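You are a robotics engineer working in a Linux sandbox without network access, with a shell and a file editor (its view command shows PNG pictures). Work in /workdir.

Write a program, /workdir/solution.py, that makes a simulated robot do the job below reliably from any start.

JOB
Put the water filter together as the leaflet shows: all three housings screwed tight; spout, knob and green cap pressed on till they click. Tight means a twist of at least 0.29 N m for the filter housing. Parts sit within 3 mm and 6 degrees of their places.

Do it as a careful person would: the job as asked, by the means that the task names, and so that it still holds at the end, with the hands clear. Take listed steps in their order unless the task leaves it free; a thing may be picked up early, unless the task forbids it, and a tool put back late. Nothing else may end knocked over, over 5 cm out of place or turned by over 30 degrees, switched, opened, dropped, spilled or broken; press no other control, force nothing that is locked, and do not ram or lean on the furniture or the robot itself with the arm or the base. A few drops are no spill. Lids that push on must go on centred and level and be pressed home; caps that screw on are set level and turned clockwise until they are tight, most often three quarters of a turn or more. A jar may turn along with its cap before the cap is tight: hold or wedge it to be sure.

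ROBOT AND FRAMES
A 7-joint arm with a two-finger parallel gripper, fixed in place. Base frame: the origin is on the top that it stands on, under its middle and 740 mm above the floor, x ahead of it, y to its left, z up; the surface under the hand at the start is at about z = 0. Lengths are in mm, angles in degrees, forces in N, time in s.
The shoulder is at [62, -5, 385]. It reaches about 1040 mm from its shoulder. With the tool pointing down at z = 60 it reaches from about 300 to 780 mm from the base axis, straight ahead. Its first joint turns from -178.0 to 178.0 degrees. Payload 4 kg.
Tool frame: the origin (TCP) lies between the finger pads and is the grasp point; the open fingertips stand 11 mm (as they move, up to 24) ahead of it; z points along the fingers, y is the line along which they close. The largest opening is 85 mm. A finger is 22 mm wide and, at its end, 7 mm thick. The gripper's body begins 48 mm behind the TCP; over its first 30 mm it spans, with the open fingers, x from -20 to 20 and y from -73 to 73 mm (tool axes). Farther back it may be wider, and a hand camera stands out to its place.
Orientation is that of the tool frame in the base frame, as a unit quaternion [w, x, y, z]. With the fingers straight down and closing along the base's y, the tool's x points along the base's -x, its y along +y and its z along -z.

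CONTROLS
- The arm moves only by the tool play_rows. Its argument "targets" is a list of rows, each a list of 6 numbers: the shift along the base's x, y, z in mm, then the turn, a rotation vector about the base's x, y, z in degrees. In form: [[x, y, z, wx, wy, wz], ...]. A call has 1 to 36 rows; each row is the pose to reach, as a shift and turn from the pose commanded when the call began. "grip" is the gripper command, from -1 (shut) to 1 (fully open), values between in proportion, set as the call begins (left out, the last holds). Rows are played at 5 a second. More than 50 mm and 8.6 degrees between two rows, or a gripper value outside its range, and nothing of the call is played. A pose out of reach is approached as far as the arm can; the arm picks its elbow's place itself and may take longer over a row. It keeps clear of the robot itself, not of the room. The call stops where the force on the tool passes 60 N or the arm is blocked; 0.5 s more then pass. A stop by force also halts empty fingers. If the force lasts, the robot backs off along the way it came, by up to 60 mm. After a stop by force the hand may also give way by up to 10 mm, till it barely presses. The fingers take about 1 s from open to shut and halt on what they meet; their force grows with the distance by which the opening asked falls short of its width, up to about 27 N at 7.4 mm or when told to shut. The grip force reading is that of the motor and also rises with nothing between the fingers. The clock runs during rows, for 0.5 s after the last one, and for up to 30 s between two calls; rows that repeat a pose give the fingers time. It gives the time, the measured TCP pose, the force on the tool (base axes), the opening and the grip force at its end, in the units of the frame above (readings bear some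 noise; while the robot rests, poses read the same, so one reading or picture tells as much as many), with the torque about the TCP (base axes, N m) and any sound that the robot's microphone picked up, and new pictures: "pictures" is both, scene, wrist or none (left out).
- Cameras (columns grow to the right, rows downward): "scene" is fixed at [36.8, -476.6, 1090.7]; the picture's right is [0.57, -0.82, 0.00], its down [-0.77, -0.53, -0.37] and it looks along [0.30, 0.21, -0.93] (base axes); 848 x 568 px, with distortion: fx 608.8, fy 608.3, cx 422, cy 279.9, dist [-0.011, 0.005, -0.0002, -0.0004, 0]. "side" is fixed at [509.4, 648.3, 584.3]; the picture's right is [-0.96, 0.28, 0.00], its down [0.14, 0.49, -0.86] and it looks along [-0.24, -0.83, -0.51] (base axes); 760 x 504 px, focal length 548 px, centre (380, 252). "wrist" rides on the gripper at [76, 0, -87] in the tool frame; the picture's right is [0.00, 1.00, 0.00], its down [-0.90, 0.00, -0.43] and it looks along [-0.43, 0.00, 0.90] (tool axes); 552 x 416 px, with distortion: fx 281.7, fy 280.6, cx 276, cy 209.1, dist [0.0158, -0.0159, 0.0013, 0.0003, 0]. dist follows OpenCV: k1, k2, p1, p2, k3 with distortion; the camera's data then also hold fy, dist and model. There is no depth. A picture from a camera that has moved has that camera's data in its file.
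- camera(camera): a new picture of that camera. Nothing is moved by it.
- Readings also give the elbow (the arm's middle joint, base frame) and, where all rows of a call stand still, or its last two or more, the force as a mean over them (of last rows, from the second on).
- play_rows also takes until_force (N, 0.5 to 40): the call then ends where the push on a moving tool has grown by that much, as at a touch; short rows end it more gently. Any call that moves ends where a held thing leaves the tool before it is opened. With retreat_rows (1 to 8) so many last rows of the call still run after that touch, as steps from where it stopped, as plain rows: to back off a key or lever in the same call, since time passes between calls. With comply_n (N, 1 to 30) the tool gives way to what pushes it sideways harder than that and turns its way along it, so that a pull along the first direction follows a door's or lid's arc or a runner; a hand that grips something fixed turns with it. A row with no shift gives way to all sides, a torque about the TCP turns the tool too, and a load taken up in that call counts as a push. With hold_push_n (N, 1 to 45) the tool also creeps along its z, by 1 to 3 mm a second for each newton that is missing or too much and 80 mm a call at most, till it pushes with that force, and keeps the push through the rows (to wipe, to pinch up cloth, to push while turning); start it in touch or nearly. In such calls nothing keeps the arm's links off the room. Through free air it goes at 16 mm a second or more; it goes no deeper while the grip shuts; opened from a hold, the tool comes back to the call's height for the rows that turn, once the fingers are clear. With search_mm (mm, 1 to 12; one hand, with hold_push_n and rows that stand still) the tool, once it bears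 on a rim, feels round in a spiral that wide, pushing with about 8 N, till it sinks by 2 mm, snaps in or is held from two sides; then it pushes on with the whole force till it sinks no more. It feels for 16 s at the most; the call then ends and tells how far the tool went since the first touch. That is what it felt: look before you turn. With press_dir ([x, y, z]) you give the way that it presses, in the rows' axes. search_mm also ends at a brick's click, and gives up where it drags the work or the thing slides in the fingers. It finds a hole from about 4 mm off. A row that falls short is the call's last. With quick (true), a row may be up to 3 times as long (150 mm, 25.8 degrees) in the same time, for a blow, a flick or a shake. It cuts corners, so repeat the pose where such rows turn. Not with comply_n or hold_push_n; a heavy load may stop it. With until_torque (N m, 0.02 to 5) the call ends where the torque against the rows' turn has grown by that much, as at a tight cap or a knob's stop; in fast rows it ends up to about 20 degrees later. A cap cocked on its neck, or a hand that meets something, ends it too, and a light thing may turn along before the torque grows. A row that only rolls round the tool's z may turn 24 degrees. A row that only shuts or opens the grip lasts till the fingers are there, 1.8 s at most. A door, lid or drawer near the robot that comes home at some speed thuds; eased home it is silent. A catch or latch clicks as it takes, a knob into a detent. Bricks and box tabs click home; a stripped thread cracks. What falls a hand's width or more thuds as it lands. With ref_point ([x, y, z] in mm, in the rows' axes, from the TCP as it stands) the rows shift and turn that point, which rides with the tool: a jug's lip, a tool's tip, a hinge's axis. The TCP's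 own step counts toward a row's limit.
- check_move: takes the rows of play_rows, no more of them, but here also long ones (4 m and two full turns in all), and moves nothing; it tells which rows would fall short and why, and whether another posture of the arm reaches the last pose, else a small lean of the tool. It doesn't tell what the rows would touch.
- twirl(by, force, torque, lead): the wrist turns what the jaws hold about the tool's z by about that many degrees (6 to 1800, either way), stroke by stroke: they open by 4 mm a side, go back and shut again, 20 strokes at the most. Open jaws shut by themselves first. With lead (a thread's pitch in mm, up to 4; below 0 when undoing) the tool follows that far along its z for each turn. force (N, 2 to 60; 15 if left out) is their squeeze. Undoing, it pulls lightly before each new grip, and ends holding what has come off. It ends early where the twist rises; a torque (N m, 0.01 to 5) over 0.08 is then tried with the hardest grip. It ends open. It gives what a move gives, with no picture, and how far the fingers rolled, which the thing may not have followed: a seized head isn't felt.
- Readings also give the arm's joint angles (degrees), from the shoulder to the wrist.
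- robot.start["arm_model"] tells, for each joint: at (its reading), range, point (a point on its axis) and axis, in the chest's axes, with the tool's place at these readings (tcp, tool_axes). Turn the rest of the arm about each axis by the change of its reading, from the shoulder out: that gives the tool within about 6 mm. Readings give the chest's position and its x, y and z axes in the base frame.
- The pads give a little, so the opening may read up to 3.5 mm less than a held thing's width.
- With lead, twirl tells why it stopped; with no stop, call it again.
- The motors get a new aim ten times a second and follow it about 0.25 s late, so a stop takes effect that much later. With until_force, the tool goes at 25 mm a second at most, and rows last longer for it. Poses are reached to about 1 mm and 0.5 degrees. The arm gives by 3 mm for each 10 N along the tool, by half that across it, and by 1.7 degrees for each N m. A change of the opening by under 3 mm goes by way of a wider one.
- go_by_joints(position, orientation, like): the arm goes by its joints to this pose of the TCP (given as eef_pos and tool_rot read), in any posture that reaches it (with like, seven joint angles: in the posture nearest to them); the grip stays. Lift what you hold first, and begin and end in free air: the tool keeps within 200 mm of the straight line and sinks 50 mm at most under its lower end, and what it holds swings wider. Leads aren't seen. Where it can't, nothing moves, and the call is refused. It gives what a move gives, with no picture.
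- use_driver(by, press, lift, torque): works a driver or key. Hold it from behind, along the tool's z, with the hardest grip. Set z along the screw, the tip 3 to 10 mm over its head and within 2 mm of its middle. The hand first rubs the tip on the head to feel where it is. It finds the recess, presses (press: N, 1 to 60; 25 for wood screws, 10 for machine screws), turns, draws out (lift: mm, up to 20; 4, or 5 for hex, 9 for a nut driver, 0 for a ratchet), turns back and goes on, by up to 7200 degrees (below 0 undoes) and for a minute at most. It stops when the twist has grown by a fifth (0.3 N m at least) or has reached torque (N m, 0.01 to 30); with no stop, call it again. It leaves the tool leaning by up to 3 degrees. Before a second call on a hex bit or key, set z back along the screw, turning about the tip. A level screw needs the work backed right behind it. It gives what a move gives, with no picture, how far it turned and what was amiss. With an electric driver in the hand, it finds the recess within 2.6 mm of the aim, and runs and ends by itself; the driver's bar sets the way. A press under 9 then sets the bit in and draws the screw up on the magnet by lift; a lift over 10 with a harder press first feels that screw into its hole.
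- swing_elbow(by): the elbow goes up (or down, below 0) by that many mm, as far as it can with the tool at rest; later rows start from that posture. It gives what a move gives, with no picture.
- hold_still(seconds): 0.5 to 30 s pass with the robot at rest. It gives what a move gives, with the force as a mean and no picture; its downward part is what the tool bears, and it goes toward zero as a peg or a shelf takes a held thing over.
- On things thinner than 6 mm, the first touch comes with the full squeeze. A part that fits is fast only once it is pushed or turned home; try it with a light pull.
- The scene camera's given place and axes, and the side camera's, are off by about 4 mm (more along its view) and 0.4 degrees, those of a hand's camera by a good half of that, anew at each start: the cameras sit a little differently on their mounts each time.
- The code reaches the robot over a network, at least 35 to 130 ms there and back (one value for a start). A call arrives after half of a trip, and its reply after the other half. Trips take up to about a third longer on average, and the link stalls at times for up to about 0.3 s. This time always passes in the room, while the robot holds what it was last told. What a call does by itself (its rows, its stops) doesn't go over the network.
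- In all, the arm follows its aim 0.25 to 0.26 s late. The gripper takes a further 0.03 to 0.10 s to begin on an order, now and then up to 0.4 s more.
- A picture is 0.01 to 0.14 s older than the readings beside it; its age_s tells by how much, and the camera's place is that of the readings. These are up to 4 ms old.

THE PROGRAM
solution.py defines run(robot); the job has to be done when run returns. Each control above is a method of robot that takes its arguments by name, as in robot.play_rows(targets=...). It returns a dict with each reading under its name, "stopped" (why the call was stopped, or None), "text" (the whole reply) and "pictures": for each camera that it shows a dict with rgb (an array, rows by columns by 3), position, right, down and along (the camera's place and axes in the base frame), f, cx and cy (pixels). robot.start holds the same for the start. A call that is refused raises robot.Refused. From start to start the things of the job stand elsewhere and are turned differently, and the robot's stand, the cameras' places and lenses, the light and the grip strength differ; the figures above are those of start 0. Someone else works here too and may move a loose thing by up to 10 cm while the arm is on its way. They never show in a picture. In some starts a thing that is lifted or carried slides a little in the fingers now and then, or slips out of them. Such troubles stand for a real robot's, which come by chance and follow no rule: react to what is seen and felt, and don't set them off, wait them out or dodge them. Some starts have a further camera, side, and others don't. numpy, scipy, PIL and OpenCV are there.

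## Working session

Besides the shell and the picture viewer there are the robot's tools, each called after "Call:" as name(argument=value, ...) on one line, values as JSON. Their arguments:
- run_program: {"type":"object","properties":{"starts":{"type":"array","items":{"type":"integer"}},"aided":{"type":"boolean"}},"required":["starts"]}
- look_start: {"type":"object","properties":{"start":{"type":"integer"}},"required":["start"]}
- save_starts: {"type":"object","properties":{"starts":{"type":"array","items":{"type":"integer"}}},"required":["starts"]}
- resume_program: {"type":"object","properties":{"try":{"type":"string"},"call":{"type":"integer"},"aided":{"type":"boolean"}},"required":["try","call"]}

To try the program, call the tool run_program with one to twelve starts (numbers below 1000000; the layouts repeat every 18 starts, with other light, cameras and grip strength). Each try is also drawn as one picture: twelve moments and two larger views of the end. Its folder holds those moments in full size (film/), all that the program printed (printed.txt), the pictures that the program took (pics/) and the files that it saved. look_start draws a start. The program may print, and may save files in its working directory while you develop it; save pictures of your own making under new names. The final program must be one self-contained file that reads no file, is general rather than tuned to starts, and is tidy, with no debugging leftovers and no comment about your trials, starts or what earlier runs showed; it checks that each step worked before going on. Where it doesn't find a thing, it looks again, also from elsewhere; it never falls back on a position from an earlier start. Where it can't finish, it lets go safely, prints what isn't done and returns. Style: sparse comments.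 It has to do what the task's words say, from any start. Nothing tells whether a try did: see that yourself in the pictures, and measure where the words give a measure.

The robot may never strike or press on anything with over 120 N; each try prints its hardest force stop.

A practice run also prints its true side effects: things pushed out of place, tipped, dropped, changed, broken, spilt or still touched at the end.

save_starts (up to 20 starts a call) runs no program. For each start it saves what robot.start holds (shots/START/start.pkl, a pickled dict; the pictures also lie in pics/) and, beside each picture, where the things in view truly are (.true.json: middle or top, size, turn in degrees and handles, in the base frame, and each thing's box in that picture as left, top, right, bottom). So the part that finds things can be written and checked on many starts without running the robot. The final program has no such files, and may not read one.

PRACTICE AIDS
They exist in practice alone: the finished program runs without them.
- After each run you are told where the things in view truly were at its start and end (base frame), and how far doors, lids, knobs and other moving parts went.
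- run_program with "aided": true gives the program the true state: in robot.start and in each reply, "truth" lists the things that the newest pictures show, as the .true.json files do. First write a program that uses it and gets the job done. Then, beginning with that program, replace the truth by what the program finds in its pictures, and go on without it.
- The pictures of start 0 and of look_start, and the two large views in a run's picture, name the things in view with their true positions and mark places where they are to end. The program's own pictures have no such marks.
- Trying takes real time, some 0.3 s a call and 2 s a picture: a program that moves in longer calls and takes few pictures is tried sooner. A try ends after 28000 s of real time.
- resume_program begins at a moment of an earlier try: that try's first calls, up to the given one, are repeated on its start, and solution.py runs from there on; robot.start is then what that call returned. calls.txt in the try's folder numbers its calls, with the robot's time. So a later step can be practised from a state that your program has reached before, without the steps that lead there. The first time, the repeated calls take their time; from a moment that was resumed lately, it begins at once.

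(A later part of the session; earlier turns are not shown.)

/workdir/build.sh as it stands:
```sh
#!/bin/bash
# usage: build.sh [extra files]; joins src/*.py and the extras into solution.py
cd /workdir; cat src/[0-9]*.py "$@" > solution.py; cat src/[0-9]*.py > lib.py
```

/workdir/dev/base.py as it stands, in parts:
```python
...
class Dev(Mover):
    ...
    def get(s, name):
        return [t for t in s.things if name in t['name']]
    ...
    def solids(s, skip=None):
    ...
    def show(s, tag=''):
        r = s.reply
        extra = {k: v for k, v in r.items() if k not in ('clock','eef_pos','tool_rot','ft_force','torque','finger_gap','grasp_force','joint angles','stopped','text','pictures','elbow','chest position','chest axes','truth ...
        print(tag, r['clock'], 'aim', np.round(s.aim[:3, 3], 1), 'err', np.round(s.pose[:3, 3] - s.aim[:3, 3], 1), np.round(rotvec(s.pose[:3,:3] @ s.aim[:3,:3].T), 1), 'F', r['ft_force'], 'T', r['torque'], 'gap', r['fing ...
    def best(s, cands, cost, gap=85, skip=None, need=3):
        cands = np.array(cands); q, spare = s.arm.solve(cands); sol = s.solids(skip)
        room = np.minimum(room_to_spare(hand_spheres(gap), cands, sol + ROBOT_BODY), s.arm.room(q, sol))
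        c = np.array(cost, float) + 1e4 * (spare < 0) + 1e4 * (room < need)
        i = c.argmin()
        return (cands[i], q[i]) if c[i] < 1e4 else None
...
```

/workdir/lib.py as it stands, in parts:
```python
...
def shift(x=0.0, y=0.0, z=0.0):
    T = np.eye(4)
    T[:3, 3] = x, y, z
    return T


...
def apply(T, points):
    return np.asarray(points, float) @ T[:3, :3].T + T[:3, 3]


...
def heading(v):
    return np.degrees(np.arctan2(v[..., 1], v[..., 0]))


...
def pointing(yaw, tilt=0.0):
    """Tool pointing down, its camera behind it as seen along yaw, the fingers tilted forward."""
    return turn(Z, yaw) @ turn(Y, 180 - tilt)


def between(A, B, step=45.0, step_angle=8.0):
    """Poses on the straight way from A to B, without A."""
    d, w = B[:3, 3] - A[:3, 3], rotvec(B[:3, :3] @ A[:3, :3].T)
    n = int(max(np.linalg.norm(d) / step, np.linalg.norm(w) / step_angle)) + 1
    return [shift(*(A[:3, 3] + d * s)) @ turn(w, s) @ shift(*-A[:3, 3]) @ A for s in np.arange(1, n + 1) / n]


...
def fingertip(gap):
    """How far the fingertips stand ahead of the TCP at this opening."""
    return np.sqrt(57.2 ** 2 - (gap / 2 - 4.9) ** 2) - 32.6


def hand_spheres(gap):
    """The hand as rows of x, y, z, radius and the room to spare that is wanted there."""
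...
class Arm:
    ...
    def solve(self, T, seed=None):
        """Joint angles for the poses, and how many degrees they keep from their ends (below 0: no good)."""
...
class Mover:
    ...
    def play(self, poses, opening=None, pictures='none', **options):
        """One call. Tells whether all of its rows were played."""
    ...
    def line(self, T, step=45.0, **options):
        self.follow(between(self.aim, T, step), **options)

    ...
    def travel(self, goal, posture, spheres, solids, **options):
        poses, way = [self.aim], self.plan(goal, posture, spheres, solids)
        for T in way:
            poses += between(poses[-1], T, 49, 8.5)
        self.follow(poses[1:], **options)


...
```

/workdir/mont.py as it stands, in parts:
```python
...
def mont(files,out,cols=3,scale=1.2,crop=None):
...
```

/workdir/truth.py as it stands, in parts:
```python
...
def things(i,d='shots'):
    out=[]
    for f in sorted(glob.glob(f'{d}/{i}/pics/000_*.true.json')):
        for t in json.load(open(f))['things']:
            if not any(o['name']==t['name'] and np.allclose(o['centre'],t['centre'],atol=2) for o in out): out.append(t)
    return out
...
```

```bash
cd /workdir; cat src/30_motion.py src/40_room.py src/50_view.py; cat dev/base.py dev/e1.py dev/util.py
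```

```text
# ---------------------------------------------------------------- moving

class Mover:
    """Keeps track of the commanded pose and plays ways through free air."""

    def __init__(self, robot):
        self.robot = robot
        self.arm = Arm(robot.start)
        self.opening = 85.0
        self.note(robot.start)
        self.aim = self.pose

    def note(self, reply):
        self.reply = reply
        w, *v = reply['tool_rot']
        self.pose = shift(*reply['eef_pos'])
        self.pose[:3, :3] = Rotation.from_quat([*v, w]).as_matrix()
        self.joints = np.array(reply['joint angles'], float)
        self.force = np.array(reply['ft_force'], float)
        self.gap = reply['finger_gap']
        return reply

    def play(self, poses, opening=None, pictures='none', **options):
        """One call. Tells whether all of its rows were played."""
        rows = [[*(T[:3, 3] - self.aim[:3, 3]), *rotvec(T[:3, :3] @ self.aim[:3, :3].T)] for T in poses]
        if opening is not None:
            self.opening = float(np.clip(opening, 0, 85))
            options['grip'] = self.opening / 42.5 - 1
        reply = self.note(self.robot.play_rows(targets=np.round(rows, 3).tolist(), pictures=pictures, **options))
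        whole = not reply['stopped'] and 'out of reach' not in reply['text']
        self.aim = poses[-1] if whole else self.pose
        return whole

    def follow(self, poses, opening=None, pictures='none'):
        for first in range(0, len(poses), 20):
            last = first + 20 >= len(poses)
            if not self.play(poses[first:first + 20] + poses[-1:] * last, opening, pictures if last else 'none'):
                raise Trouble(f"a move ended early: {self.reply['stopped'] or 'out of reach'}")

    def line(self, T, step=45.0, **options):
        self.follow(between(self.aim, T, step), **options)

    def joint_way(self, postures):
        """Postures along straight joint moves, spaced for rows."""
        way = []
        for a, b in zip(postures, postures[1:]):
            fine = a + (b - a) * np.linspace(0, 1, 41)[:, None]
            T = self.arm.forward(fine)[0]
            cost = np.maximum(np.linalg.norm(np.diff(T[:, :3, 3], axis=0), axis=1) / 44,
                              np.linalg.norm(rotvec(T[1:, :3, :3] @ T[:-1, :3, :3].transpose(0, 2, 1)), axis=1) / 7.8)
            cost = np.append(0, np.cumsum(np.maximum(cost, np.abs(b - a).max() / 40 / 9) + 1e-6))
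            marks = np.linspace(0, cost[-1], int(cost[-1]) + 2)[1:]
            way += list(a + (b - a) * np.interp(marks, cost, np.linspace(0, 1, 41))[:, None])
        return np.array(way)

    def plan(self, goal, posture, spheres, solids):
        """The shortest of a few ways, straight or over a height, that keeps clear of the solids."""
        arm = self.arm
        begin = arm.solve(self.aim, self.joints)[0][0]
        raised = []
        for T, q in ((self.aim, begin), (goal, posture)):
            options = [[]]
            for height in (60, 140):
                up, spare = arm.solve(shift(z=height) @ T, q)
                if spare[0] > -1:
                    options.append([up[0]])
            raised.append(options)
        routes = [a + b for a in raised[0] for b in raised[1]]
        for lean, bend in ((16, 105), (8, 100), (22, 88), (0, 118)):
            over = [np.array([q[0], lean, 0, bend, 0, 180 - lean - bend, q[6] + q[4] * np.cos(np.radians(q[5]))])
                    for q in (begin, posture)]
            over = [np.clip(q, arm.low, arm.high) for q in over]
            routes += [a + middle + b for a in raised[0] for b in raised[1]
                       for middle in (over, [(over[0] + over[1]) / 2])]
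        ways = sorted((self.joint_way([begin, *route, posture]) for route in routes), key=len)

        def room(q):
            return np.minimum(room_to_spare(spheres, arm.forward(q)[0], solids + ROBOT_BODY), arm.room(q, solids))

        ends = np.minimum(room(np.array([begin, posture])), 20)
        best, best_lack = None, np.inf
        for way in ways:
            full = np.vstack([begin, way])
            fine = np.vstack([full[:-1] + np.diff(full, axis=0) * s for s in (0.33, 0.67, 1)])
            at = arm.forward(fine)[0][:, :3, 3]
            wanted = np.minimum.reduce([np.full(len(at), 20.0)] + [
                end - 1 + 0.1 * np.linalg.norm(at - T[:3, 3], axis=1) for end, T in zip(ends, (self.aim, goal))])
            lack = (wanted - room(fine)).max()
            if lack < best_lack:
                best, best_lack = way, lack
            if lack <= 0:
                break
        if best_lack > 12:
            raise Trouble('no free way')
        return list(arm.forward(best[:-1])[0]) + [goal] if len(best) > 1 else [goal]

    def travel(self, goal, posture, spheres, solids, **options):
        poses, way = [self.aim], self.plan(goal, posture, spheres, solids)
        for T in way:
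            poses += between(poses[-1], T, 49, 8.5)
        self.follow(poses[1:], **options)


# ---------------------------------------------------------------- the counter

def furniture(F):
    """What stands around the work, in the frame of the ring rack: x toward the back wall."""
    return {
        'counter': Solid(F, (-2000, -2000, -100), (2000, 2000, 0)),
        'back wall': Solid(F, (478, -2000, 0), (600, 2000, 2000)),
        'side wall': Solid(F, (-2000, -1200, 0), (2000, -1025, 2000)),
        'towel': Solid(F, (-800, -1200, 50), (-190, -935, 450)),
        'shelf': Solid(F, (225, -2000, 700), (600, 2000, 2000)),
        'leaflet': Solid(F @ shift(273) @ turn(Y, 27.5), (0, -548, 0), (6, -116, 306)),
        'easel': Solid(F, (380, -548, 0), (480, -116, 200)),
        'easel foot': Solid(F, (280, -548, 0), (480, -116, 6)),
        'jars': Solid(F, (150, -1030, 0), (470, -880, 110)),
        'green tray': Solid(F, (258, 92, 0), (480, 375, 30)),
        'yellow cloth': Solid(F, (270, 120, 0), (480, 345, 80)),
        'white tray': Solid(F, (-25, 135, 0), (250, 362, 55)),
    }


# ---------------------------------------------------------------- pictures

class View:
    """A picture with its camera; a wrist picture also knows where the hand was."""

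    def __init__(self, picture):
        self.rgb = picture['rgb'].astype(np.float32)
        self.given = shift(*picture['position'])
        self.given[:3, :3] = Rotation.from_matrix(
            np.transpose([picture['right'], picture['down'], picture['along']])).as_matrix()
        self.T = self.given
        self.focal = np.array([picture['f'], picture.get('fy', picture['f'])])
        self.centre = np.array([picture['cx'], picture['cy']]) - 0.5
        self.dist = np.array(picture.get('dist', np.zeros(5)), float)
        self.hidden = np.zeros(self.rgb.shape[:2], np.uint8)
        self.channels = {}

    def project(self, points, T=None):
        T = self.T if T is None else T
        p = (np.asarray(points, float) - T[:3, 3]) @ T[:3, :3]
        depth = np.maximum(p[..., 2], 5)
        x, y = np.clip(p[..., 0] / depth, -30, 30), np.clip(p[..., 1] / depth, -30, 30)
        k1, k2, p1, p2, k3 = self.dist
        r2 = np.minimum(x * x + y * y, 2)
        gain = 1 + r2 * (k1 + r2 * (k2 + r2 * k3))
        bent = np.stack([x * gain + 2 * p1 * x * y + p2 * (r2 + 2 * x * x),
                         y * gain + 2 * p2 * x * y + p1 * (r2 + 2 * y * y)], -1)
        return bent * self.focal + self.centre

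    def rays(self, pixels):
        K = np.array([[self.focal[0], 0, self.centre[0]], [0, self.focal[1], self.centre[1]], [0, 0, 1]])
        flat = cv2.undistortPoints(np.array(pixels, float).reshape(-1, 1, 2), K, self.dist)[:, 0]
        return np.c_[flat, np.ones(len(flat))] @ self.T[:3, :3].T

    def on_level(self, pixels, z):
        rays = self.rays(pixels)
        return self.T[:3, 3] + rays * (z - self.T[2, 3]) / np.minimum(rays[:, 2:], -1e-3)

    def channel(self, name):
        if name not in self.channels:
            self.channels[name] = CHANNELS[name](cv2.GaussianBlur(self.rgb, (0, 0), 0.6)).astype(np.float32)
        return self.channels[name]


def sample(image, pixels, outside=0):
    pixels = np.asarray(pixels, np.float32)
    grid = pixels.reshape(len(pixels), -1, 2)
    values = cv2.remap(image, grid[..., 0], grid[..., 1], cv2.INTER_LINEAR, borderValue=(outside,) * 3)
    return values.reshape(pixels.shape[:-1] + image.shape[2:])


def ratio(a, b):
    return (a - b) / (a + b + 12)


CHANNELS = {
    'pale': lambda c: ratio(c[..., 2], c[..., 0]),
    'dark': lambda c: -np.log(c.mean(2) + 15) / 2,
    'light': lambda c: np.log(c.mean(2) + 15) / 2,
    'colour': lambda c: c / 100,
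}


def outline(view, T, cloud, spacing=2.5):
    """Points of a convex cloud's silhouette (in its own frame), with their outward normals in the picture."""
    pixels = view.project(apply(T, cloud))
    order = cv2.convexHull(pixels.astype(np.float32), returnPoints=False)[:, 0]
    order = np.append(order, order[0])
    steps = np.diff(pixels[order], axis=0)
    along = np.append(0, np.cumsum(np.linalg.norm(steps, axis=1) + 1e-9))
    marks = np.arange(0, along[-1], max(spacing, along[-1] / 600))
    points = np.stack([np.interp(marks, along, cloud[order, k]) for k in range(3)], 1)
    tangent = unit(steps[np.searchsorted(along, marks, 'right') - 1])
    return points, np.stack([tangent[:, 1], -tangent[:, 0]], 1)


def find_edges(view, pixels, normals, channel, reach):
    """Where the channel falls most steeply along each normal: the offset in pixels and the fall."""
    s = np.arange(-reach - 1.5, reach + 1.6, 0.5)
    lines = pixels[:, None] + s[:, None] * normals[:, None]
    profile = sample(view.channel(channel), lines)
    fall = profile[:, :-4] - profile[:, 4:]
    if fall.ndim == 3:
        fall = np.linalg.norm(fall, axis=2)
    s = s[2:-2]
    peak = (fall[:, 1:-1] >= fall[:, :-2]) & (fall[:, 1:-1] >= fall[:, 2:])
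    k = (fall[:, 1:-1] * peak * (1 - 0.4 * (s[1:-1] / reach) ** 2)).argmax(1)
    rows = np.arange(len(k))
    a, b, c = fall[rows, k], fall[rows, k + 1], fall[rows, k + 2]
    offset = s[k + 1] + 0.25 * np.clip((c - a) / np.maximum(2 * b - a - c, 1e-6), -1, 1)
    near = np.abs(np.arange(-reach - 1.5, reach + 1.6, 0.5) - offset[:, None]) <= 2
    hidden = (sample(view.hidden, lines, 255) * near).any(1)
    return offset, np.where(hidden, np.nan, b * peak[rows, k])


import json
class Dev(Mover):
    def __init__(s, robot):
        super().__init__(robot)
        s.things = robot.start['truth']
        R = [t for t in s.things if t['name'] == 'sealing ring']
        s.F = shift(*np.mean([t['centre'][:2] for t in R], 0)) @ turn(Z, R[0]['yaw'] + 90)
        s.furn = list(furniture(s.F).values())
        s.log = []
    def get(s, name):
        return [t for t in s.things if name in t['name']]
    def T(s, t, z=None):
        return shift(*t['centre'][:2], t['foot_top_z'][0] if z is None else z) @ turn(Z, t['yaw'])
    def solids(s, skip=None):
        out = list(s.furn)
        for t in s.things:
            if t is skip: continue
            h = np.array(t['size']) / 2
            if 'base' in t['name'] or 'spout' in t['name']:
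                out.append(Solid(shift(*t['centre']) @ turn(Z, t['yaw']), -h, h))
            else:
                out.append(post(shift(*t['centre']), h[0], -h[2], h[2]))
        return out
    def show(s, tag=''):
        r = s.reply
        extra = {k: v for k, v in r.items() if k not in ('clock','eef_pos','tool_rot','ft_force','torque','finger_gap','grasp_force','joint angles','stopped','text','pictures','elbow','chest position','chest axes','truth') and not k.startswith('joints allow')}
        print(tag, r['clock'], 'aim', np.round(s.aim[:3, 3], 1), 'err', np.round(s.pose[:3, 3] - s.aim[:3, 3], 1), np.round(rotvec(s.pose[:3,:3] @ s.aim[:3,:3].T), 1), 'F', r['ft_force'], 'T', r['torque'], 'gap', r['finger_gap'], r['grasp_force'], np.round(r['joint angles']), r['stopped'], extra or '')
    def best(s, cands, cost, gap=85, skip=None, need=3):
        cands = np.array(cands); q, spare = s.arm.solve(cands); sol = s.solids(skip)
        room = np.minimum(room_to_spare(hand_spheres(gap), cands, sol + ROBOT_BODY), s.arm.room(q, sol))
        c = np.array(cost, float) + 1e4 * (spare < 0) + 1e4 * (room < need)
        i = c.argmin()
        return (cands[i], q[i]) if c[i] < 1e4 else None
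    def view(s, P, yaw, tilt=0, at=(10, 0, 45), tag=''):
        cands = []; cost = []
        for dy in range(-40, 41, 10):
            for back in (0, 20, 40, 80):
                cands.append(shift(*P) @ pointing(yaw + dy, tilt) @ shift(*-np.array(at)) @ shift(z=-back)); cost.append(abs(dy) + back)
        b = s.best(cands, cost, need=8)
        if b is None: print('no view', tag, P, yaw, tilt); return
        s.travel(*b, hand_spheres(85), s.solids(), pictures='wrist'); s.show(tag); print('   planned', np.round(b[1]))
        s.log.append(dict(tag=tag, pose=s.pose.tolist()))
        json.dump(s.log, open('log.json', 'w'))
def run(robot):
    m = Dev(robot)
    B = m.T(m.get('base')[0], 40); by = m.get('base')[0]['yaw']
    for x in (115, 0, -90):
        for yaw in (45, 110, 180, 250, 315):
            m.view(apply(B, (x, 0, 0)), yaw, 0, (20, 0, 45), 'base')
    for x in (115, -70):
        for yaw in (60, -60):
            m.view(apply(B, (x, 0, 0)), yaw, 35, (0, 0, 45), 'base')
    for name in ('knob', 'vent', 'stopper', 'ring', 'sediment', 'carbon', 'mineral', 'housing', 'spout'):
        t = min(m.get(name), key=lambda t: abs(np.hypot(t['centre'][0] - 60, t['centre'][1]) - 450))
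        P = np.array(t['centre'], float); az = heading(P - (60, 0, 0))
        top = t['foot_top_z'][1]
        m.view([*P[:2], top], az + 50, 0, (10, 0, 30), name)
        m.view([*P[:2], top], az - 90, 0, (10, 0, 30), name)
        m.view(P, az + 90, 30, (0, 0, 30 + t['size'][2] * .7), name)
import sys; sys.path.insert(0,'/workdir')
from lib import *
import geo, glob, json
def V(f):
    return View(geo.load(f[:-4] if f.endswith('.png') else f))
def draw(view, pts, col=(0,255,255), im=None, scale=2):
    if im is None: im=cv2.resize(view.rgb[:,:,::-1].astype(np.uint8),None,fx=scale,fy=scale,interpolation=cv2.INTER_CUBIC)
    for p in pts:
        if np.isfinite(p).all() and np.abs(p).max()<5000: cv2.circle(im,tuple(np.round(((p+.5)*scale-.5)*16).astype(int).tolist()),12,col,-1,cv2.LINE_AA,4)
    return im
def tile(ims,cols,out='/workdir/pics/a.png'):
    h=max(i.shape[0] for i in ims);w=max(i.shape[1] for i in ims)
    ims=[cv2.copyMakeBorder(i,0,h-i.shape[0],0,w-i.shape[1],0) for i in ims]
    while len(ims)%cols: ims.append(ims[0]*0)
    cv2.imwrite(out,np.vstack([np.hstack(ims[i:i+cols]) for i in range(0,len(ims),cols)]))
```

View /workdir/start0/pics/000_scene.png

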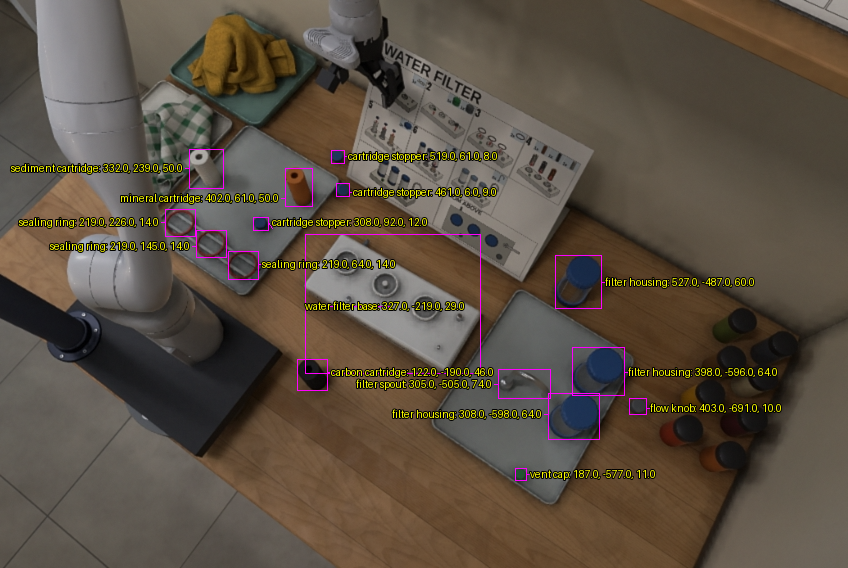

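```bash
cd /workdir; cat geo.py truth.py rect.py mont.py t5.py; python3 -c "
import truth
for t in truth.things(5): print(t)
"
```

```text
import numpy as np, cv2, json
def load(p):
    c=json.load(open(p+'.json')); c={k:(np.array(v) if isinstance(v,list) else v) for k,v in c.items()}
    c['rgb']=cv2.imread(p+'.png')[:,:,::-1].copy(); return c
def KD(c):
    K=np.array([[c['f'],0,c['cx']],[0,c.get('fy',c['f']),c['cy']],[0,0,1.]]); return K,np.array(c.get('dist',np.zeros(5)),float)
def ray(c,uv):
    K,D=KD(c); n=cv2.undistortPoints(np.array(uv,float).reshape(-1,1,2),K,D).reshape(-1,2)
    return n[:,:1]*c['right']+n[:,1:]*c['down']+c['along']
def onz(c,uv,z):
    r=ray(c,uv); return c['position']+r*((z-c['position'][2])/r[:,2:])
def proj(c,P):
    K,D=KD(c); q=(np.array(P,float).reshape(-1,3)-c['position'])@np.array([c['right'],c['down'],c['along']]).T
    return cv2.projectPoints(q,np.zeros(3),np.zeros(3),K,D)[0].reshape(-1,2)
def tri(obs):
    A=np.zeros((3,3));b=np.zeros(3)
    for c,uv in obs:
        r=ray(c,uv)[0];r/=np.linalg.norm(r);M=np.eye(3)-np.outer(r,r);A+=M;b+=M@c['position']
    return np.linalg.solve(A,b)
import json,glob,pickle,numpy as np
def things(i,d='shots'):
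    out=[]
    for f in sorted(glob.glob(f'{d}/{i}/pics/000_*.true.json')):
        for t in json.load(open(f))['things']:
            if not any(o['name']==t['name'] and np.allclose(o['centre'],t['centre'],atol=2) for o in out): out.append(t)
    return out
if __name__=='__main__':
  for i in range(18):
    s=pickle.load(open(f'shots/{i}/start.pkl','rb'))
    T=things(i)
    b=[t for t in T if t['name']=='water filter base']
    print(i,'eef',s['eef_pos'],s['tool_rot'],'chest',s['chest position'],'cam',s['pictures']['scene']['position'],s['pictures']['scene']['f'],'side',s['pictures'].get('side',{}).get('position'),len(T), b[0]['centre'] if b else None, b[0]['yaw'] if b else None)
    if b:
        c=np.array(b[0]['centre']);a=np.radians(b[0]['yaw']);R=np.array([[np.cos(a),np.sin(a)],[-np.sin(a),np.cos(a)]])
        print('    ',' '.join(f"{t['name'].split()[-1][:4] if 'cartridge' not in t['name'].split()[-1] else t['name'][:4]}({int(t['centre'][0])},{int(t['centre'][1])},{int(t['centre'][2])}|r{int(np.hypot(*t['centre'][:2]))}{'|T%d'%t['tilt'] if t['tilt']>0 else ''})" for t in sorted(T,key=lambda t:t['name'])))
from geo import *
from truth import things
def room(i):
    T=things(i); R=np.array([t['centre'][:2] for t in T if t['name']=='sealing ring']); yaw=[t['yaw'] for t in T if t['name']=='sealing ring'][0]+90
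    a=np.radians(yaw); return R.mean(0),np.array([[np.cos(a),-np.sin(a)],[np.sin(a),np.cos(a)]])
if __name__=='__main__':
  ims=[]
  for i in range(18):
    o,M=room(i); c=load(f'shots/{i}/pics/000_scene')
    X,Y=np.meshgrid(np.arange(550,-400,-2.5),np.arange(450,-1100,-2.5),indexing='ij')
    P=np.stack([X.ravel(),Y.ravel()],1)@M.T+o
    uv=proj(c,np.c_[P,np.zeros(len(P))]).reshape(*X.shape,2).astype(np.float32)
    im=cv2.remap(c['rgb'][:,:,::-1],uv[...,0],uv[...,1],cv2.INTER_LINEAR)
    b=-o@M; cv2.circle(im,(int((450-b[1])/2.5),int((550-b[0])/2.5)),5,(0,0,255),-1); cv2.putText(im,str(i),(5,25),0,1,(0,255,255),2)
    ims.append(im); print(i,o,np.round(b), np.round(np.degrees(np.arctan2(M[1,0],M[0,0]))))
  cv2.imwrite('pics/a.png',np.vstack([np.hstack(ims[i:i+3]) for i in range(0,9,3)]))
  cv2.imwrite('pics/b.png',np.vstack([np.hstack(ims[i:i+3]) for i in range(9,18,3)]))
  cv2.imwrite('pics/c.png',cv2.resize(np.median(np.array(ims),0).astype(np.uint8),None,fx=2.5,fy=2.5))
import cv2,sys,glob,numpy as np,os
def mont(files,out,cols=3,scale=1.2,crop=None):
    ims=[]
    for f in files:
        i=cv2.imread(f)
        if crop: i=i[crop[1]:crop[3],crop[0]:crop[2]]
        i=cv2.resize(i,None,fx=scale,fy=scale,interpolation=cv2.INTER_CUBIC)
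        cv2.putText(i,os.path.basename(f)[:-4],(5,18),0,0.6,(0,255,255),1); ims.append(i)
    h=max(i.shape[0] for i in ims);w=max(i.shape[1] for i in ims)
    ims=[cv2.copyMakeBorder(i,0,h-i.shape[0],0,w-i.shape[1],0) for i in ims]
    while len(ims)%cols: ims.append(ims[0]*0)
    cv2.imwrite(out,np.vstack([np.hstack(ims[i:i+cols]) for i in range(0,len(ims),cols)]))
if __name__=='__main__':
    f=sorted(glob.glob(sys.argv[1])); a,b=int(sys.argv[2]),int(sys.argv[3])
    print(len(f)); mont(f[a:b],'pics/a.png',int(sys.argv[4]) if len(sys.argv)>4 else 3,float(sys.argv[5]) if len(sys.argv)>5 else 1.2,[int(x) for x in sys.argv[6].split(',')] if len(sys.argv)>6 else None)
from dev.util import *
fs=sorted(glob.glob('runs/005_start5/pics/*wrist.png'))[1:20]
views=[V(f) for f in fs]
for v in views:
    m=(v.rgb.max(2)<48).astype(np.uint8); m[:240]=0
    f=np.zeros_like(m); cv2.fillPoly(f,[np.array(p) for p in ([(155,248),(182,248),(188,285),(160,360),(200,416),(0,416),(0,330),(100,310)],[(405,248),(372,248),(368,285),(395,360),(360,416),(552,416),(552,330),(460,310)],[(0,385),(552,385),(552,416),(0,416)])],1)
    v.hidden=cv2.dilate(f,np.ones((7,7),np.uint8))*255
names='bx by byaw L W H r n0 n1 n2 ny nr nz sr sz cx cy cz rx ry rz df'.split()
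x0=np.array([350.,31,-91,155,65,38,4,-108,-22,64,14,20.5,51,5,58,0,0,0,0,0,0,0])
def sphere_cloud():
    return np.vstack([circle(np.cos(a),np.sin(a),32) for a in np.radians(np.arange(-0,91,10))])
S=sphere_cloud()
def clouds(x):
    p=dict(zip(names,x))
    body=np.vstack([S*p['r']+[sx*(p['L']-p['r']),sy*(p['W']-p['r']),p['H']-p['r']] for sx in(-1,1) for sy in (-1,1)]+[S*[1,1,-1]*p['r']+[sx*(p['L']-p['r']),sy*(p['W']-p['r']),p['r']] for sx in(-1,1) for sy in (-1,1)])
    out=[(body,'pale')]
    for k in ('n0','n1','n2'):
        out.append((circle(p['nr'],p['nz'],96)+[p[k],p['ny'],0],'dark'))
        out.append((circle(p['sr'],p['sz'],48)+[p[k],p['ny'],0],'light'))
    return out
def base(x): return shift(x[0],x[1])@turn(Z,x[2])
def cam(x): return shift(*x[15:18])@turn(x[18:21])
def obs(x,reach):
    O=[]
    for vi,v in enumerate(views):
        v.T=v.given@cam(x)
        for ci,(c,ch) in enumerate(clouds(x)):
            px=v.project(apply(base(x),c))
            if ci and not((px>0)&(px<[552,416])).all(1).any(): continue
            if ci and vi>=15 and ch=='dark': continue
            order=cv2.convexHull(px.astype(np.float32),returnPoints=False)[:,0]; order=np.append(order,order[0])
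            st=np.diff(px[order],axis=0);al=np.append(0,np.cumsum(np.linalg.norm(st,axis=1)+1e-9));mk=np.arange(0,al[-1],max(2.5 if ci else 5,al[-1]/1500))
            j=np.searchsorted(al,mk,'right')-1;w=((mk-al[j])/(al[j+1]-al[j]))[:,None]
            P=c[order[j]]*(1-w)+c[order[j+1]]*w;t=unit(st[j]);n=np.stack([t[:,1],-t[:,0]],1)
            uv=v.project(apply(base(x),P));off,s=find_edges(v,uv,n,ch,reach)
            ok=(s>(.08 if ci else .08))&(((apply(base(x),c)-v.T[:3,3])@v.T[:3,2]).min()>10)
            if ok.sum()>3: O.append((vi,ci,order[j][ok],order[j+1][ok],w[ok],n[ok],(uv+off[:,None]*n)[ok]))
    return O
def res(x,O,per=None):
    C=clouds(x);B=base(x);K=cam(x);out=[]
    for vi,ci,a,b,w,n,m in O:
        c=C[ci][0];v=views[vi];T=v.given@K
        if per is not None: T=shift(*per[vi][:3])@T
        uv=v.project(apply(B,c[a]*(1-w)+c[b]*w),T);uv=(uv-v.centre)*(1+x[21]/100)+v.centre
        out.append(((uv-m)*n).sum(1))
    return out
x=x0.copy()
for it,reach in enumerate((9,6,4,3,2.5,2.5)):
    O=obs(x,reach)
    free=[0,1,2,15,16,17,18,19,20] if it<2 else list(range(21))
    def f(d):
        y=x.copy();y[free]=d;return np.concatenate(res(y,O))
    s=least_squares(f,x[free],loss='cauchy',f_scale=max(.4,reach/6),diff_step=None);x[free]=s.x
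    print(reach,np.median(np.abs(s.fun)),len(s.fun),dict(zip(names,np.round(x,2).tolist())))
R=res(x,O)
for vi in range(len(views)):
    idx=[i for i,o in enumerate(O) if o[0]==vi]
    if not idx: continue
    def g(d):
        per={vi:d};return np.concatenate(res(x,[O[i] for i in idx],per))
    s=least_squares(g,np.zeros(3),loss='cauchy',f_scale=.4)
    print(vi,np.round(np.median(np.abs(np.concatenate([R[i] for i in idx]))),2),np.round(np.median(np.abs(s.fun)),2),np.round(s.x,2))
np.save('dev/ba5.npy',x)
ims=[]
for vi in (0,3,7,10,13,16):
    v=views[vi];im=None
    for o,r in zip(O,R):
        if o[0]==vi: im=draw(v,o[6][np.abs(r)<.6],(0,255,0),im,1.75);im=draw(v,o[6][np.abs(r)>=.6],(0,0,255),im,1.75)
    if im is not None: ims.append(im)
tile(ims,2)
{'name': 'water filter base', 'centre': [360.0, 31.0, 29.0], 'size': [310.0, 149.0, 58.0], 'yaw': -91.0, 'tilt': 0, 'foot_top_z': [0.0, 58.0], 'box': [369, 212, 554, 330]}
{'name': 'sealing ring', 'centre': [219.0, 476.0, 14.0], 'size': [58.0, 58.0, 4.0], 'yaw': -90.0, 'tilt': 0, 'foot_top_z': [12.0, 16.0], 'box': [201, 169, 233, 199]}
{'name': 'sediment cartridge', 'centre': [234.0, 220.0, 46.0], 'size': [36.0, 34.0, 92.0], 'yaw': 160.0, 'tilt': 0, 'foot_top_z': [0.0, 92.0], 'box': [319, 225, 347, 262]}
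{'name': 'cartridge stopper', 'centre': [359.0, 400.0, 12.0], 'size': [26.0, 26.0, 16.0], 'yaw': 12.0, 'tilt': 0, 'foot_top_z': [4.0, 21.0], 'box': [288, 139, 302, 154]}
{'name': 'sealing ring', 'centre': [219.0, 395.0, 14.0], 'size': [58.0, 58.0, 4.0], 'yaw': -90.0, 'tilt': 0, 'foot_top_z': [12.0, 16.0], 'box': [236, 191, 268, 222]}
{'name': 'carbon cartridge', 'centre': [318.0, 332.0, 50.0], 'size': [36.0, 34.0, 92.0], 'yaw': -157.0, 'tilt': 0, 'foot_top_z': [4.0, 96.0], 'box': [294, 153, 323, 193]}
{'name': 'cartridge stopper', 'centre': [518.0, 368.0, 8.0], 'size': [26.0, 26.0, 16.0], 'yaw': 155.0, 'tilt': 0, 'foot_top_z': [0.0, 17.0], 'box': [351, 86, 365, 100]}
{'name': 'sealing ring', 'centre': [219.0, 314.0, 14.0], 'size': [58.0, 58.0, 4.0], 'yaw': -90.0, 'tilt': 0, 'foot_top_z': [12.0, 16.0], 'box': [272, 214, 305, 245]}
{'name': 'mineral cartridge', 'centre': [443.0, 227.0, 46.0], 'size': [36.0, 34.0, 92.0], 'yaw': 142.0, 'tilt': 0, 'foot_top_z': [0.0, 92.0], 'box': [385, 129, 407, 170]}
{'name': 'cartridge stopper', 'centre': [151.0, 453.0, 8.0], 'size': [26.0, 26.0, 16.0], 'yaw': -51.0, 'tilt': 0, 'foot_top_z': [0.0, 17.0], 'box': [196, 213, 212, 227]}
{'name': 'filter housing', 'centre': [407.0, -216.0, 64.0], 'size': [58.0, 58.0, 119.0], 'yaw': -4.0, 'tilt': 0, 'foot_top_z': [4.0, 123.0], 'box': [579, 268, 632, 318]}
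{'name': 'filter housing', 'centre': [412.0, -336.0, 64.0], 'size': [58.0, 58.0, 119.0], 'yaw': -75.0, 'tilt': 0, 'foot_top_z': [4.0, 123.0], 'box': [642, 304, 701, 354]}
{'name': 'filter housing', 'centre': [575.0, -232.0, 60.0], 'size': [58.0, 58.0, 119.0], 'yaw': -163.0, 'tilt': 0, 'foot_top_z': [0.0, 119.0], 'box': [633, 192, 688, 248]}
{'name': 'filter spout', 'centre': [305.0, -255.0, 74.0], 'size': [77.0, 22.0, 141.0], 'yaw': -90.0, 'tilt': 2, 'foot_top_z': [2.0, 146.0], 'box': [565, 340, 625, 368]}
{'name': 'flow knob', 'centre': [256.0, -474.0, 10.0], 'size': [26.0, 26.0, 20.0], 'yaw': 119.0, 'tilt': 0, 'foot_top_z': [0.0, 20.0], 'box': [680, 452, 699, 468]}
{'name': 'vent cap', 'centre': [97.0, -307.0, 7.0], 'size': [18.0, 18.0, 14.0], 'yaw': -155.0, 'tilt': 0, 'foot_top_z': [0.0, 15.0], 'box': [546, 480, 559, 492]}
```

```bash
cd /workdir; ls runs/005_start5/pics | grep png | tr '\n' ' '; python3 - <<'E'
from mont import mont
import glob
f=sorted(glob.glob('runs/005_start5/pics/*wrist.png'))
mont([f[i] for i in (1,7,16,20,25,28,29,33,39,41,43,45)],'pics/a.png',3,1.0)
E
```

```text
000_scene.png 000_side.png 000_wrist.png 001_wrist.png 002_wrist.png 004_wrist.png 005_wrist.png 007_wrist.png 010_wrist.png 011_wrist.png 013_wrist.png 014_wrist.png 016_wrist.png 019_wrist.png 020_wrist.png 022_wrist.png 023_wrist.png 025_wrist.png 028_wrist.png 031_wrist.png 034_wrist.png 037_wrist.png 041_wrist.png 044_wrist.png 047_wrist.png 049_wrist.png 052_wrist.png 055_wrist.png 057_wrist.png 060_wrist.png 063_wrist.png 064_wrist.png 067_wrist.png 069_wrist.png 071_wrist.png 073_wrist.png 076_wrist.png 077_wrist.png 080_wrist.png 082_wrist.png 083_wrist.png 086_wrist.png 089_wrist.png 090_wrist.png 092_wrist.png 095_wrist.png 096_wrist.png 099_wrist.png 101_wrist.png 
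```

View /workdir/pics/a.png

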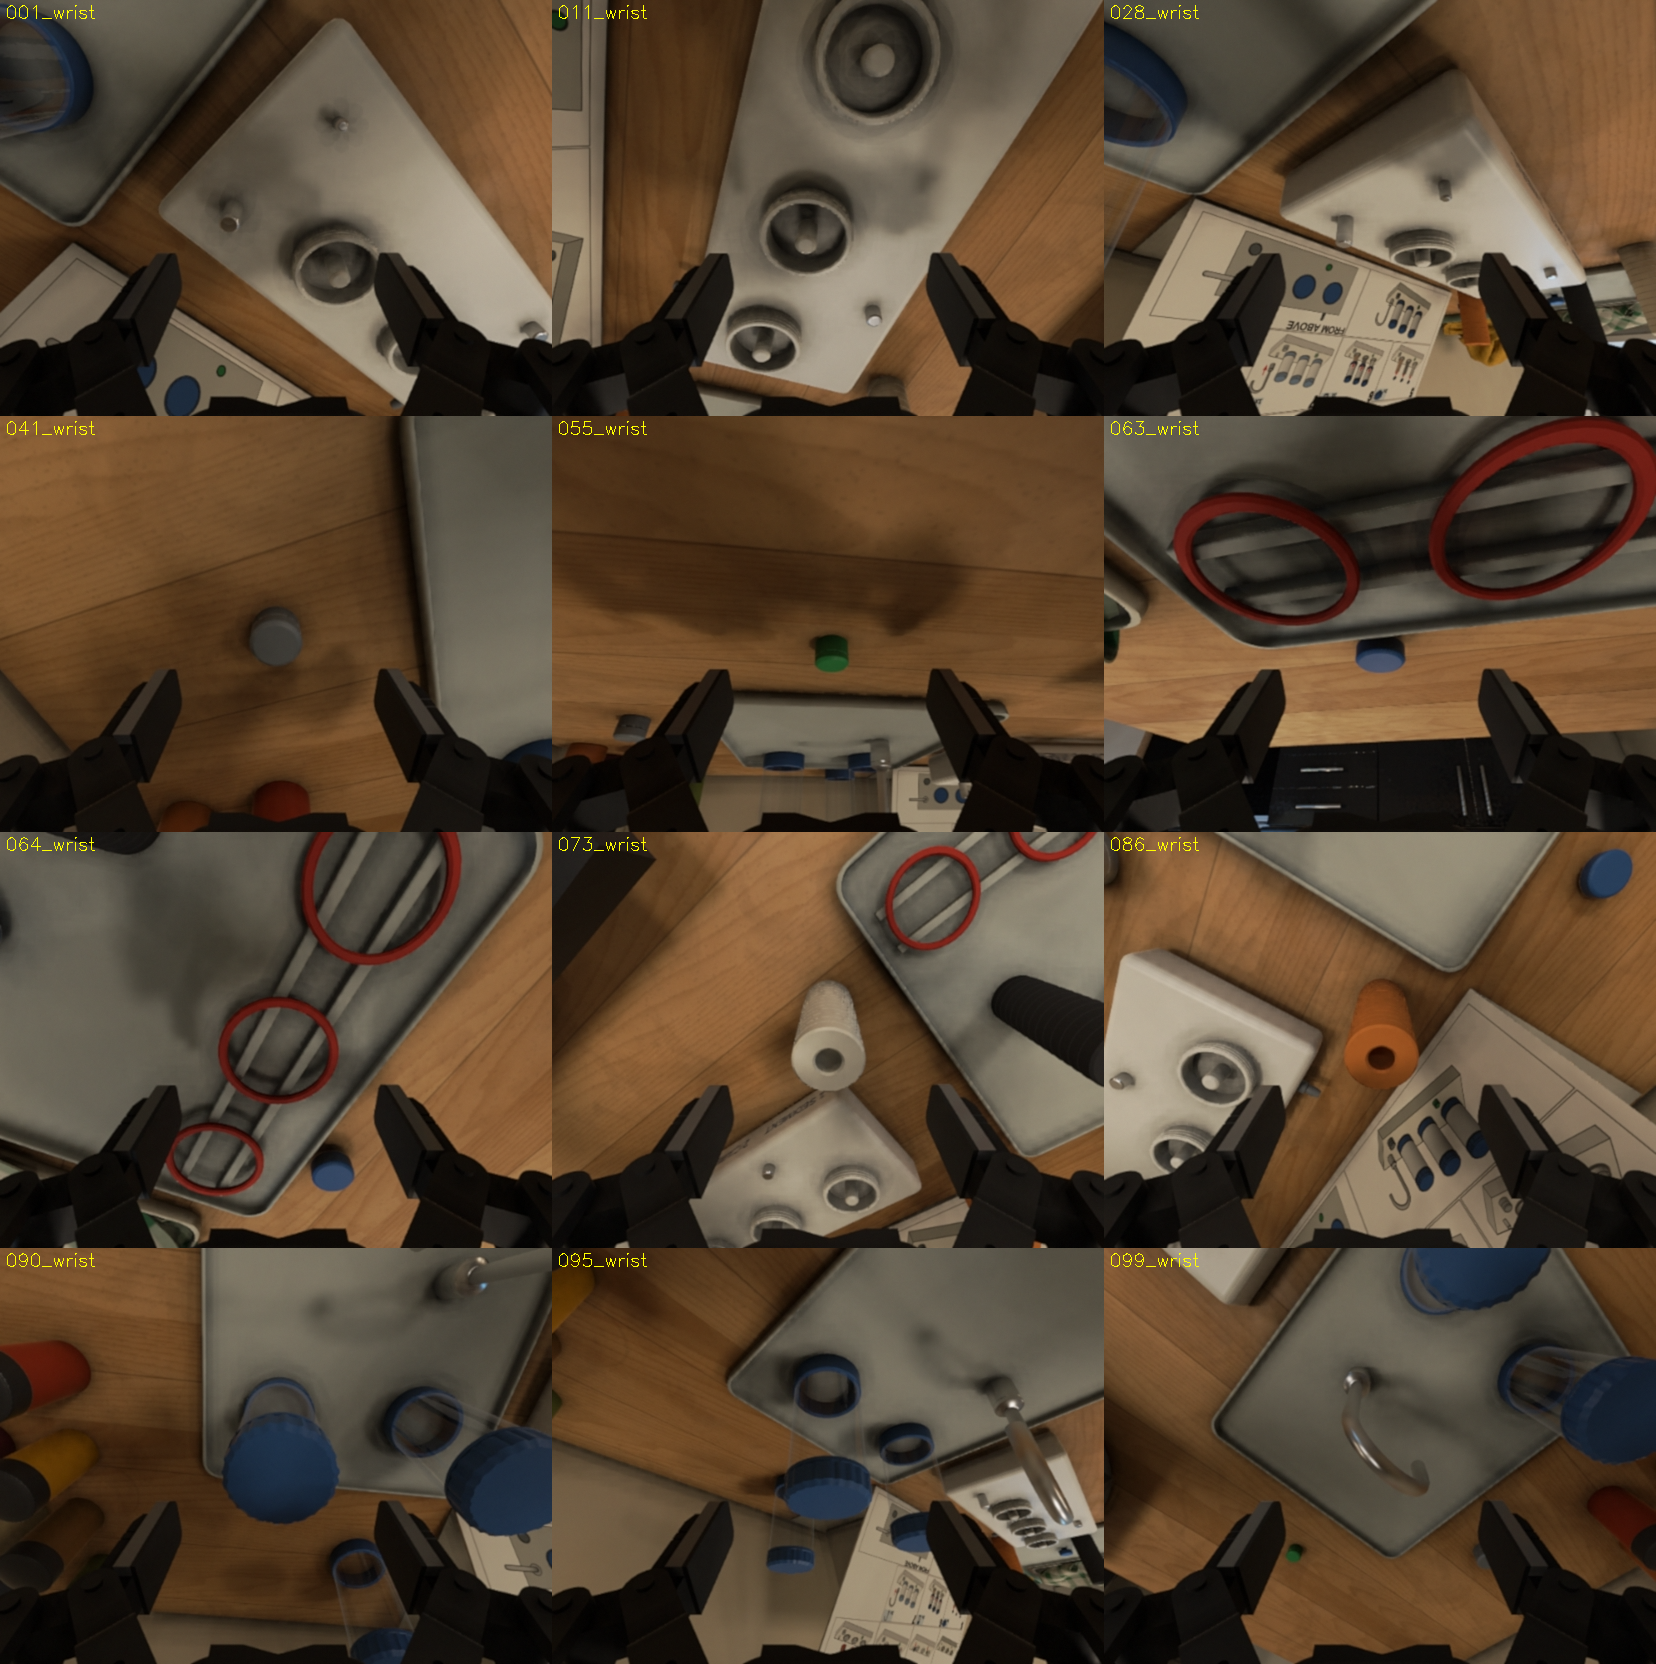

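```bash
cd /workdir; cat > dev/e2.py <<'E'
def run(robot):
    m = Dev(robot)
    bt = m.get('base')[0]
    B = m.T(bt, 0) @ shift(y=-9.5)
    def say(tag):
        m.show(tag)
        t = m.reply['text']
        i = t.find('joint angles')
        print('      TEXT', ' | '.join(l for l in t.split('\n') if not l.startswith(('clock','eef_pos','tool_rot','ft_force','torque','finger_gap','grasp_force','joint','elbow','chest','truth')))[:500])
    def goto(T, q, gap, skip, extra=None, **o):
        sp = hand_spheres(gap)
        if extra is not None: sp = np.vstack([sp, extra])
        m.travel(T, q, sp, m.solids(skip), **o)
    def pick(t, width, z_tip, open_by=24):
        P = np.array(t['centre'], float); az = heading(P - (60, 0, 0))
        zt = z_tip + fingertip(width)
        yaws = np.arange(-180, 180, 10)
        c = [shift(P[0], P[1], zt) @ pointing(az + y) for y in yaws]
        T, q = m.best(c, np.abs(np.abs(yaws) - 100), width + open_by, t, need=1)
        up = shift(z=t['foot_top_z'][1] - z_tip + 30) @ T
        goto(up, m.arm.solve(up, q)[0][0], width + open_by, None, opening=width + open_by, pictures='wrist'); say('above ' + t['name'])
        m.line(T, 20); say('down')
        m.play([T] * 2, 0); say('shut')
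        m.line(shift(z=t['foot_top_z'][1] - z_tip + 40) @ T, pictures='wrist'); say('lifted')
        return zt - t['foot_top_z'][0]
    def carry(t, xy, z_foot, held, width, clear):
        P = apply(B, (*xy, 0)); az = heading(P - (60, 0, 0))
        yaws = np.arange(-180, 180, 10)
        c = [shift(P[0], P[1], z_foot + held) @ pointing(az + y) for y in yaws]
        m.things.remove(bt)
        T, q = m.best(c, np.abs(np.abs(yaws) - 100), width + 10, t, need=1)
        m.things.append(bt)
        up = shift(z=clear) @ T
        extra = np.array([(0, 0, held - k, width / 2, 3) for k in np.arange(width / 2, t['size'][2] + 1, 12)])
        goto(up, m.arm.solve(up, q)[0][0], width, t, extra, pictures='wrist'); say('over place')
        t['centre'] = [P[0], P[1], z_foot + t['size'][2] / 2]; t['foot_top_z'] = [z_foot, z_foot + t['size'][2]]
        return T
    def lower(T, force, extra=3):
        m.play(between(m.aim, shift(z=-extra) @ T, 3)[:36], until_force=force, pictures='wrist'); say('lowered')
        print('      height over seat', round(m.pose[2, 3] - T[2, 3], 1))
    def push(T, n, **o):
        m.play([m.aim] * 8, hold_push_n=n, **o); m.aim = m.pose; say(f'push {n} {o}')
        print('      height over seat', np.round(m.pose[:3, 3] - T[:3, 3], 1))
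    def leave(width, up=40):
        m.play([m.aim] * 2, width + 14); say('open')
        m.line(shift(z=up) @ m.aim, pictures='both'); say('left')
        print('      TRUTH', [(x['name'], x['centre'], x['tilt'], x['foot_top_z']) for x in m.reply['truth'] if np.hypot(*(np.array(x['centre'][:2]) - m.aim[:2, 3])) < 35])
    for name, xy, w in (('vent', (-65, -44), 18), ('knob', (122, -36), 26)):
        t = m.get(name)[0]
        held = pick(t, w, t['foot_top_z'][0] + 4)
        T = carry(t, xy, 40, held, w, 22)
        lower(T, 4)
        push(T, 8, search_mm=4)
        push(T, 15); push(T, 25); push(T, 35)
        leave(w)
    necks = [(-108, 14), (-22, 14), (64, 14)]
    for t, xy in zip(m.get('ring'), necks):
        held = pick(t, 58, 9, 16)
        T = carry(t, xy, 40, held, 58, 25)
        lower(shift(z=6) @ T, 3, 0)
        leave(58)
    for name, xy in zip(('sediment', 'carbon', 'mineral'), necks):
        t = m.get(name)[0]
        held = pick(t, 35, t['foot_top_z'][1] - 32)
        T = carry(t, xy, 40, held, 35, 30)
        lower(T, 4)
        push(T, 8, search_mm=4)
        leave(35, 50)
    for t, xy in zip(m.get('stopper'), necks):
        held = pick(t, 26, t['foot_top_z'][0] + 8)
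        T = carry(t, xy, 125.5, held, 26, 18)
        lower(T, 4)
        push(T, 8, search_mm=4)
        push(T, 15)
        leave(26)
E
./build.sh dev/base.py dev/e2.py
```

```text
(no output)
```

Call:
run_program(starts=[5], aided=true)

```text
start 5: the program crashed; ended at 74 s after 30 calls; force stops 0; side effects: wf seal1 is still touched; picture: runs/006_start5/film.png
truly, at the start (base frame, mm): water filter base middle [360.0, 31.0, 29.0], turned -91.0 degrees; sealing ring middle [219.0, 476.0, 14.0], turned -90.0 degrees; sediment cartridge middle [234.0, 220.0, 46.0], turned 160.0 degrees; cartridge stopper middle [359.0, 400.0, 12.0], turned 12.0 degrees; sealing ring middle [219.0, 395.0, 14.0], turned -90.0 degrees; carbon cartridge middle [318.0, 332.0, 50.0], turned -157.0 degrees; cartridge stopper middle [518.0, 368.0, 8.0], turned 155.0 degrees; sealing ring middle [219.0, 314.0, 14.0], turned -90.0 degrees; mineral cartridge middle [443.0, 227.0, 46.0], turned 142.0 degrees; cartridge stopper middle [151.0, 453.0, 8.0], turned -51.0 degrees; filter housing middle [407.0, -216.0, 64.0], turned -4.0 degrees; filter housing middle [412.0, -336.0, 64.0], turned -75.0 degrees; filter housing middle [575.0, -232.0, 60.0], turned -163.0 degrees; filter spout middle [305.0, -255.0, 74.0], turned -90.0 degrees; flow knob middle [256.0, -474.0, 10.0], turned 119.0 degrees; vent cap middle [97.0, -307.0, 7.0], turned -155.0 degrees
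truly, at the end (base frame, mm): water filter base middle [360.0, 31.0, 29.0], turned -91.0 degrees; sealing ring middle [220.0, 476.0, 57.0], turned -93.0 degrees; sediment cartridge middle [234.0, 220.0, 46.0], turned 160.0 degrees; cartridge stopper middle [359.0, 400.0, 12.0], turned 12.0 degrees; sealing ring middle [219.0, 395.0, 14.0], turned -90.0 degrees; carbon cartridge middle [318.0, 332.0, 50.0], turned -157.0 degrees; cartridge stopper middle [518.0, 368.0, 8.0], turned 155.0 degrees; sealing ring middle [219.0, 314.0, 14.0], turned -90.0 degrees; mineral cartridge middle [443.0, 227.0, 46.0], turned 142.0 degrees; cartridge stopper middle [151.0, 453.0, 8.0], turned -51.0 degrees; filter housing middle [407.0, -216.0, 64.0], turned -4.0 degrees; filter housing middle [412.0, -336.0, 64.0], turned -75.0 degrees; filter housing middle [575.0, -232.0, 60.0], turned -163.0 degrees; filter spout middle [305.0, -255.0, 74.0], turned -90.0 degrees; flow knob middle [312.0, -90.0, 50.0], turned 166.0 degrees; vent cap middle [307.0, 98.0, 49.0], turned -56.0 degrees
ght over seat [-0.3  0.4 -4. ]
open 63.6 aim [312.1 -89.8  64. ] err [-0.2  0.1  0. ] [-0.2  0.  -0. ] F [0.1, -1.3, 0.1] T [-0.02, 0.0, -0.02] gap 39.9 0.1 [-19.  44.   1. 141.   8.  -5.  72.] None {'mean force': [0.01, -0.21, 0.31], 'heard': 'pop'}
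      TEXT mean force: [0.01, -0.21, 0.31] | heard: pop
left 64.5 aim [312.1 -89.8 104. ] err [ -0.5  -0.1 -13.3] [-0.2  0.  -0. ] F [-0.3, 0.6, -0.4] T [-0.04, 0.02, 0.0] gap 39.9 0.0 [-20.  38.   0. 141.   8.   1.  71.] None 
      TEXT 
      TRUTH [('flow knob', [312.0, -90.0, 50.0], 0, [40.0, 60.0])]
above sealing ring 69.5 aim [219.  476.   65.3] err [  0.   -0.8 -11. ] [-0.1 -0.2  0.1] F [0.9, 0.3, 0.8] T [-0.01, 0.0, 0.01] gap 74.0 0.1 [68. 54. -6. 95. 10. 32. 41.] None 
      TEXT 
down 70.8 aim [219.  476.   28.3] err [ 1.7  0.7 -9.6] [-0.1 -0.1  0.2] F [-0.2, -1.4, 5.9] T [-0.1, 0.13, 0.04] gap 74.7 2.0 [68. 58. -6. 94. 11. 28. 41.] None 
      TEXT 
shut 72.5 aim [219.  476.   28.3] err [ 1.2  2.  -4.5] [-0.1 -0.1  0.3] F [-1.2, -4.7, 15.1] T [-0.06, 0.11, -0.03] gap 56.5 34.4 [68. 58. -6. 94. 11. 29. 41.] None {'mean force': [-0.67, -3.1, 12.5]}
      TEXT mean force: [-0.67, -3.1, 12.5]
lifted 73.7 aim [219.  476.   75.3] err [  0.3   1.3 -11.8] [-0.2 -0.   0.2] F [-0.2, 0.4, 0.3] T [0.0, 0.03, 0.02] gap 56.5 33.6 [67. 53. -7. 94. 11. 33. 41.] None 
      TEXT 
Traceback (most recent call last):
  File "solution.py", line 546, in run
    T = carry(t, xy, 40, held, 58, 25)
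  File "solution.py", line 522, in carry
    goto(up, m.arm.solve(up, q)[0][0], width, t, extra, pictures='wrist'); say('over place')
    ~~~~^^^^^^^^^^^^^^^^^^^^^^^^^^^^^^^^^^^^^^^^^^^^^^^^^^^^^^^^^^^^^^^^^
  File "solution.py", line 499, in goto
    if extra is not None: sp = np.vstack([sp, extra])
                               ~~~~~~~~~^^^^^^^^^^^^^
ValueError: all the input array dimensions except for the concatenation axis must match exactly, but along dimension 1, the array at index 0 has size 5 and the array at index 1 has size 0
```

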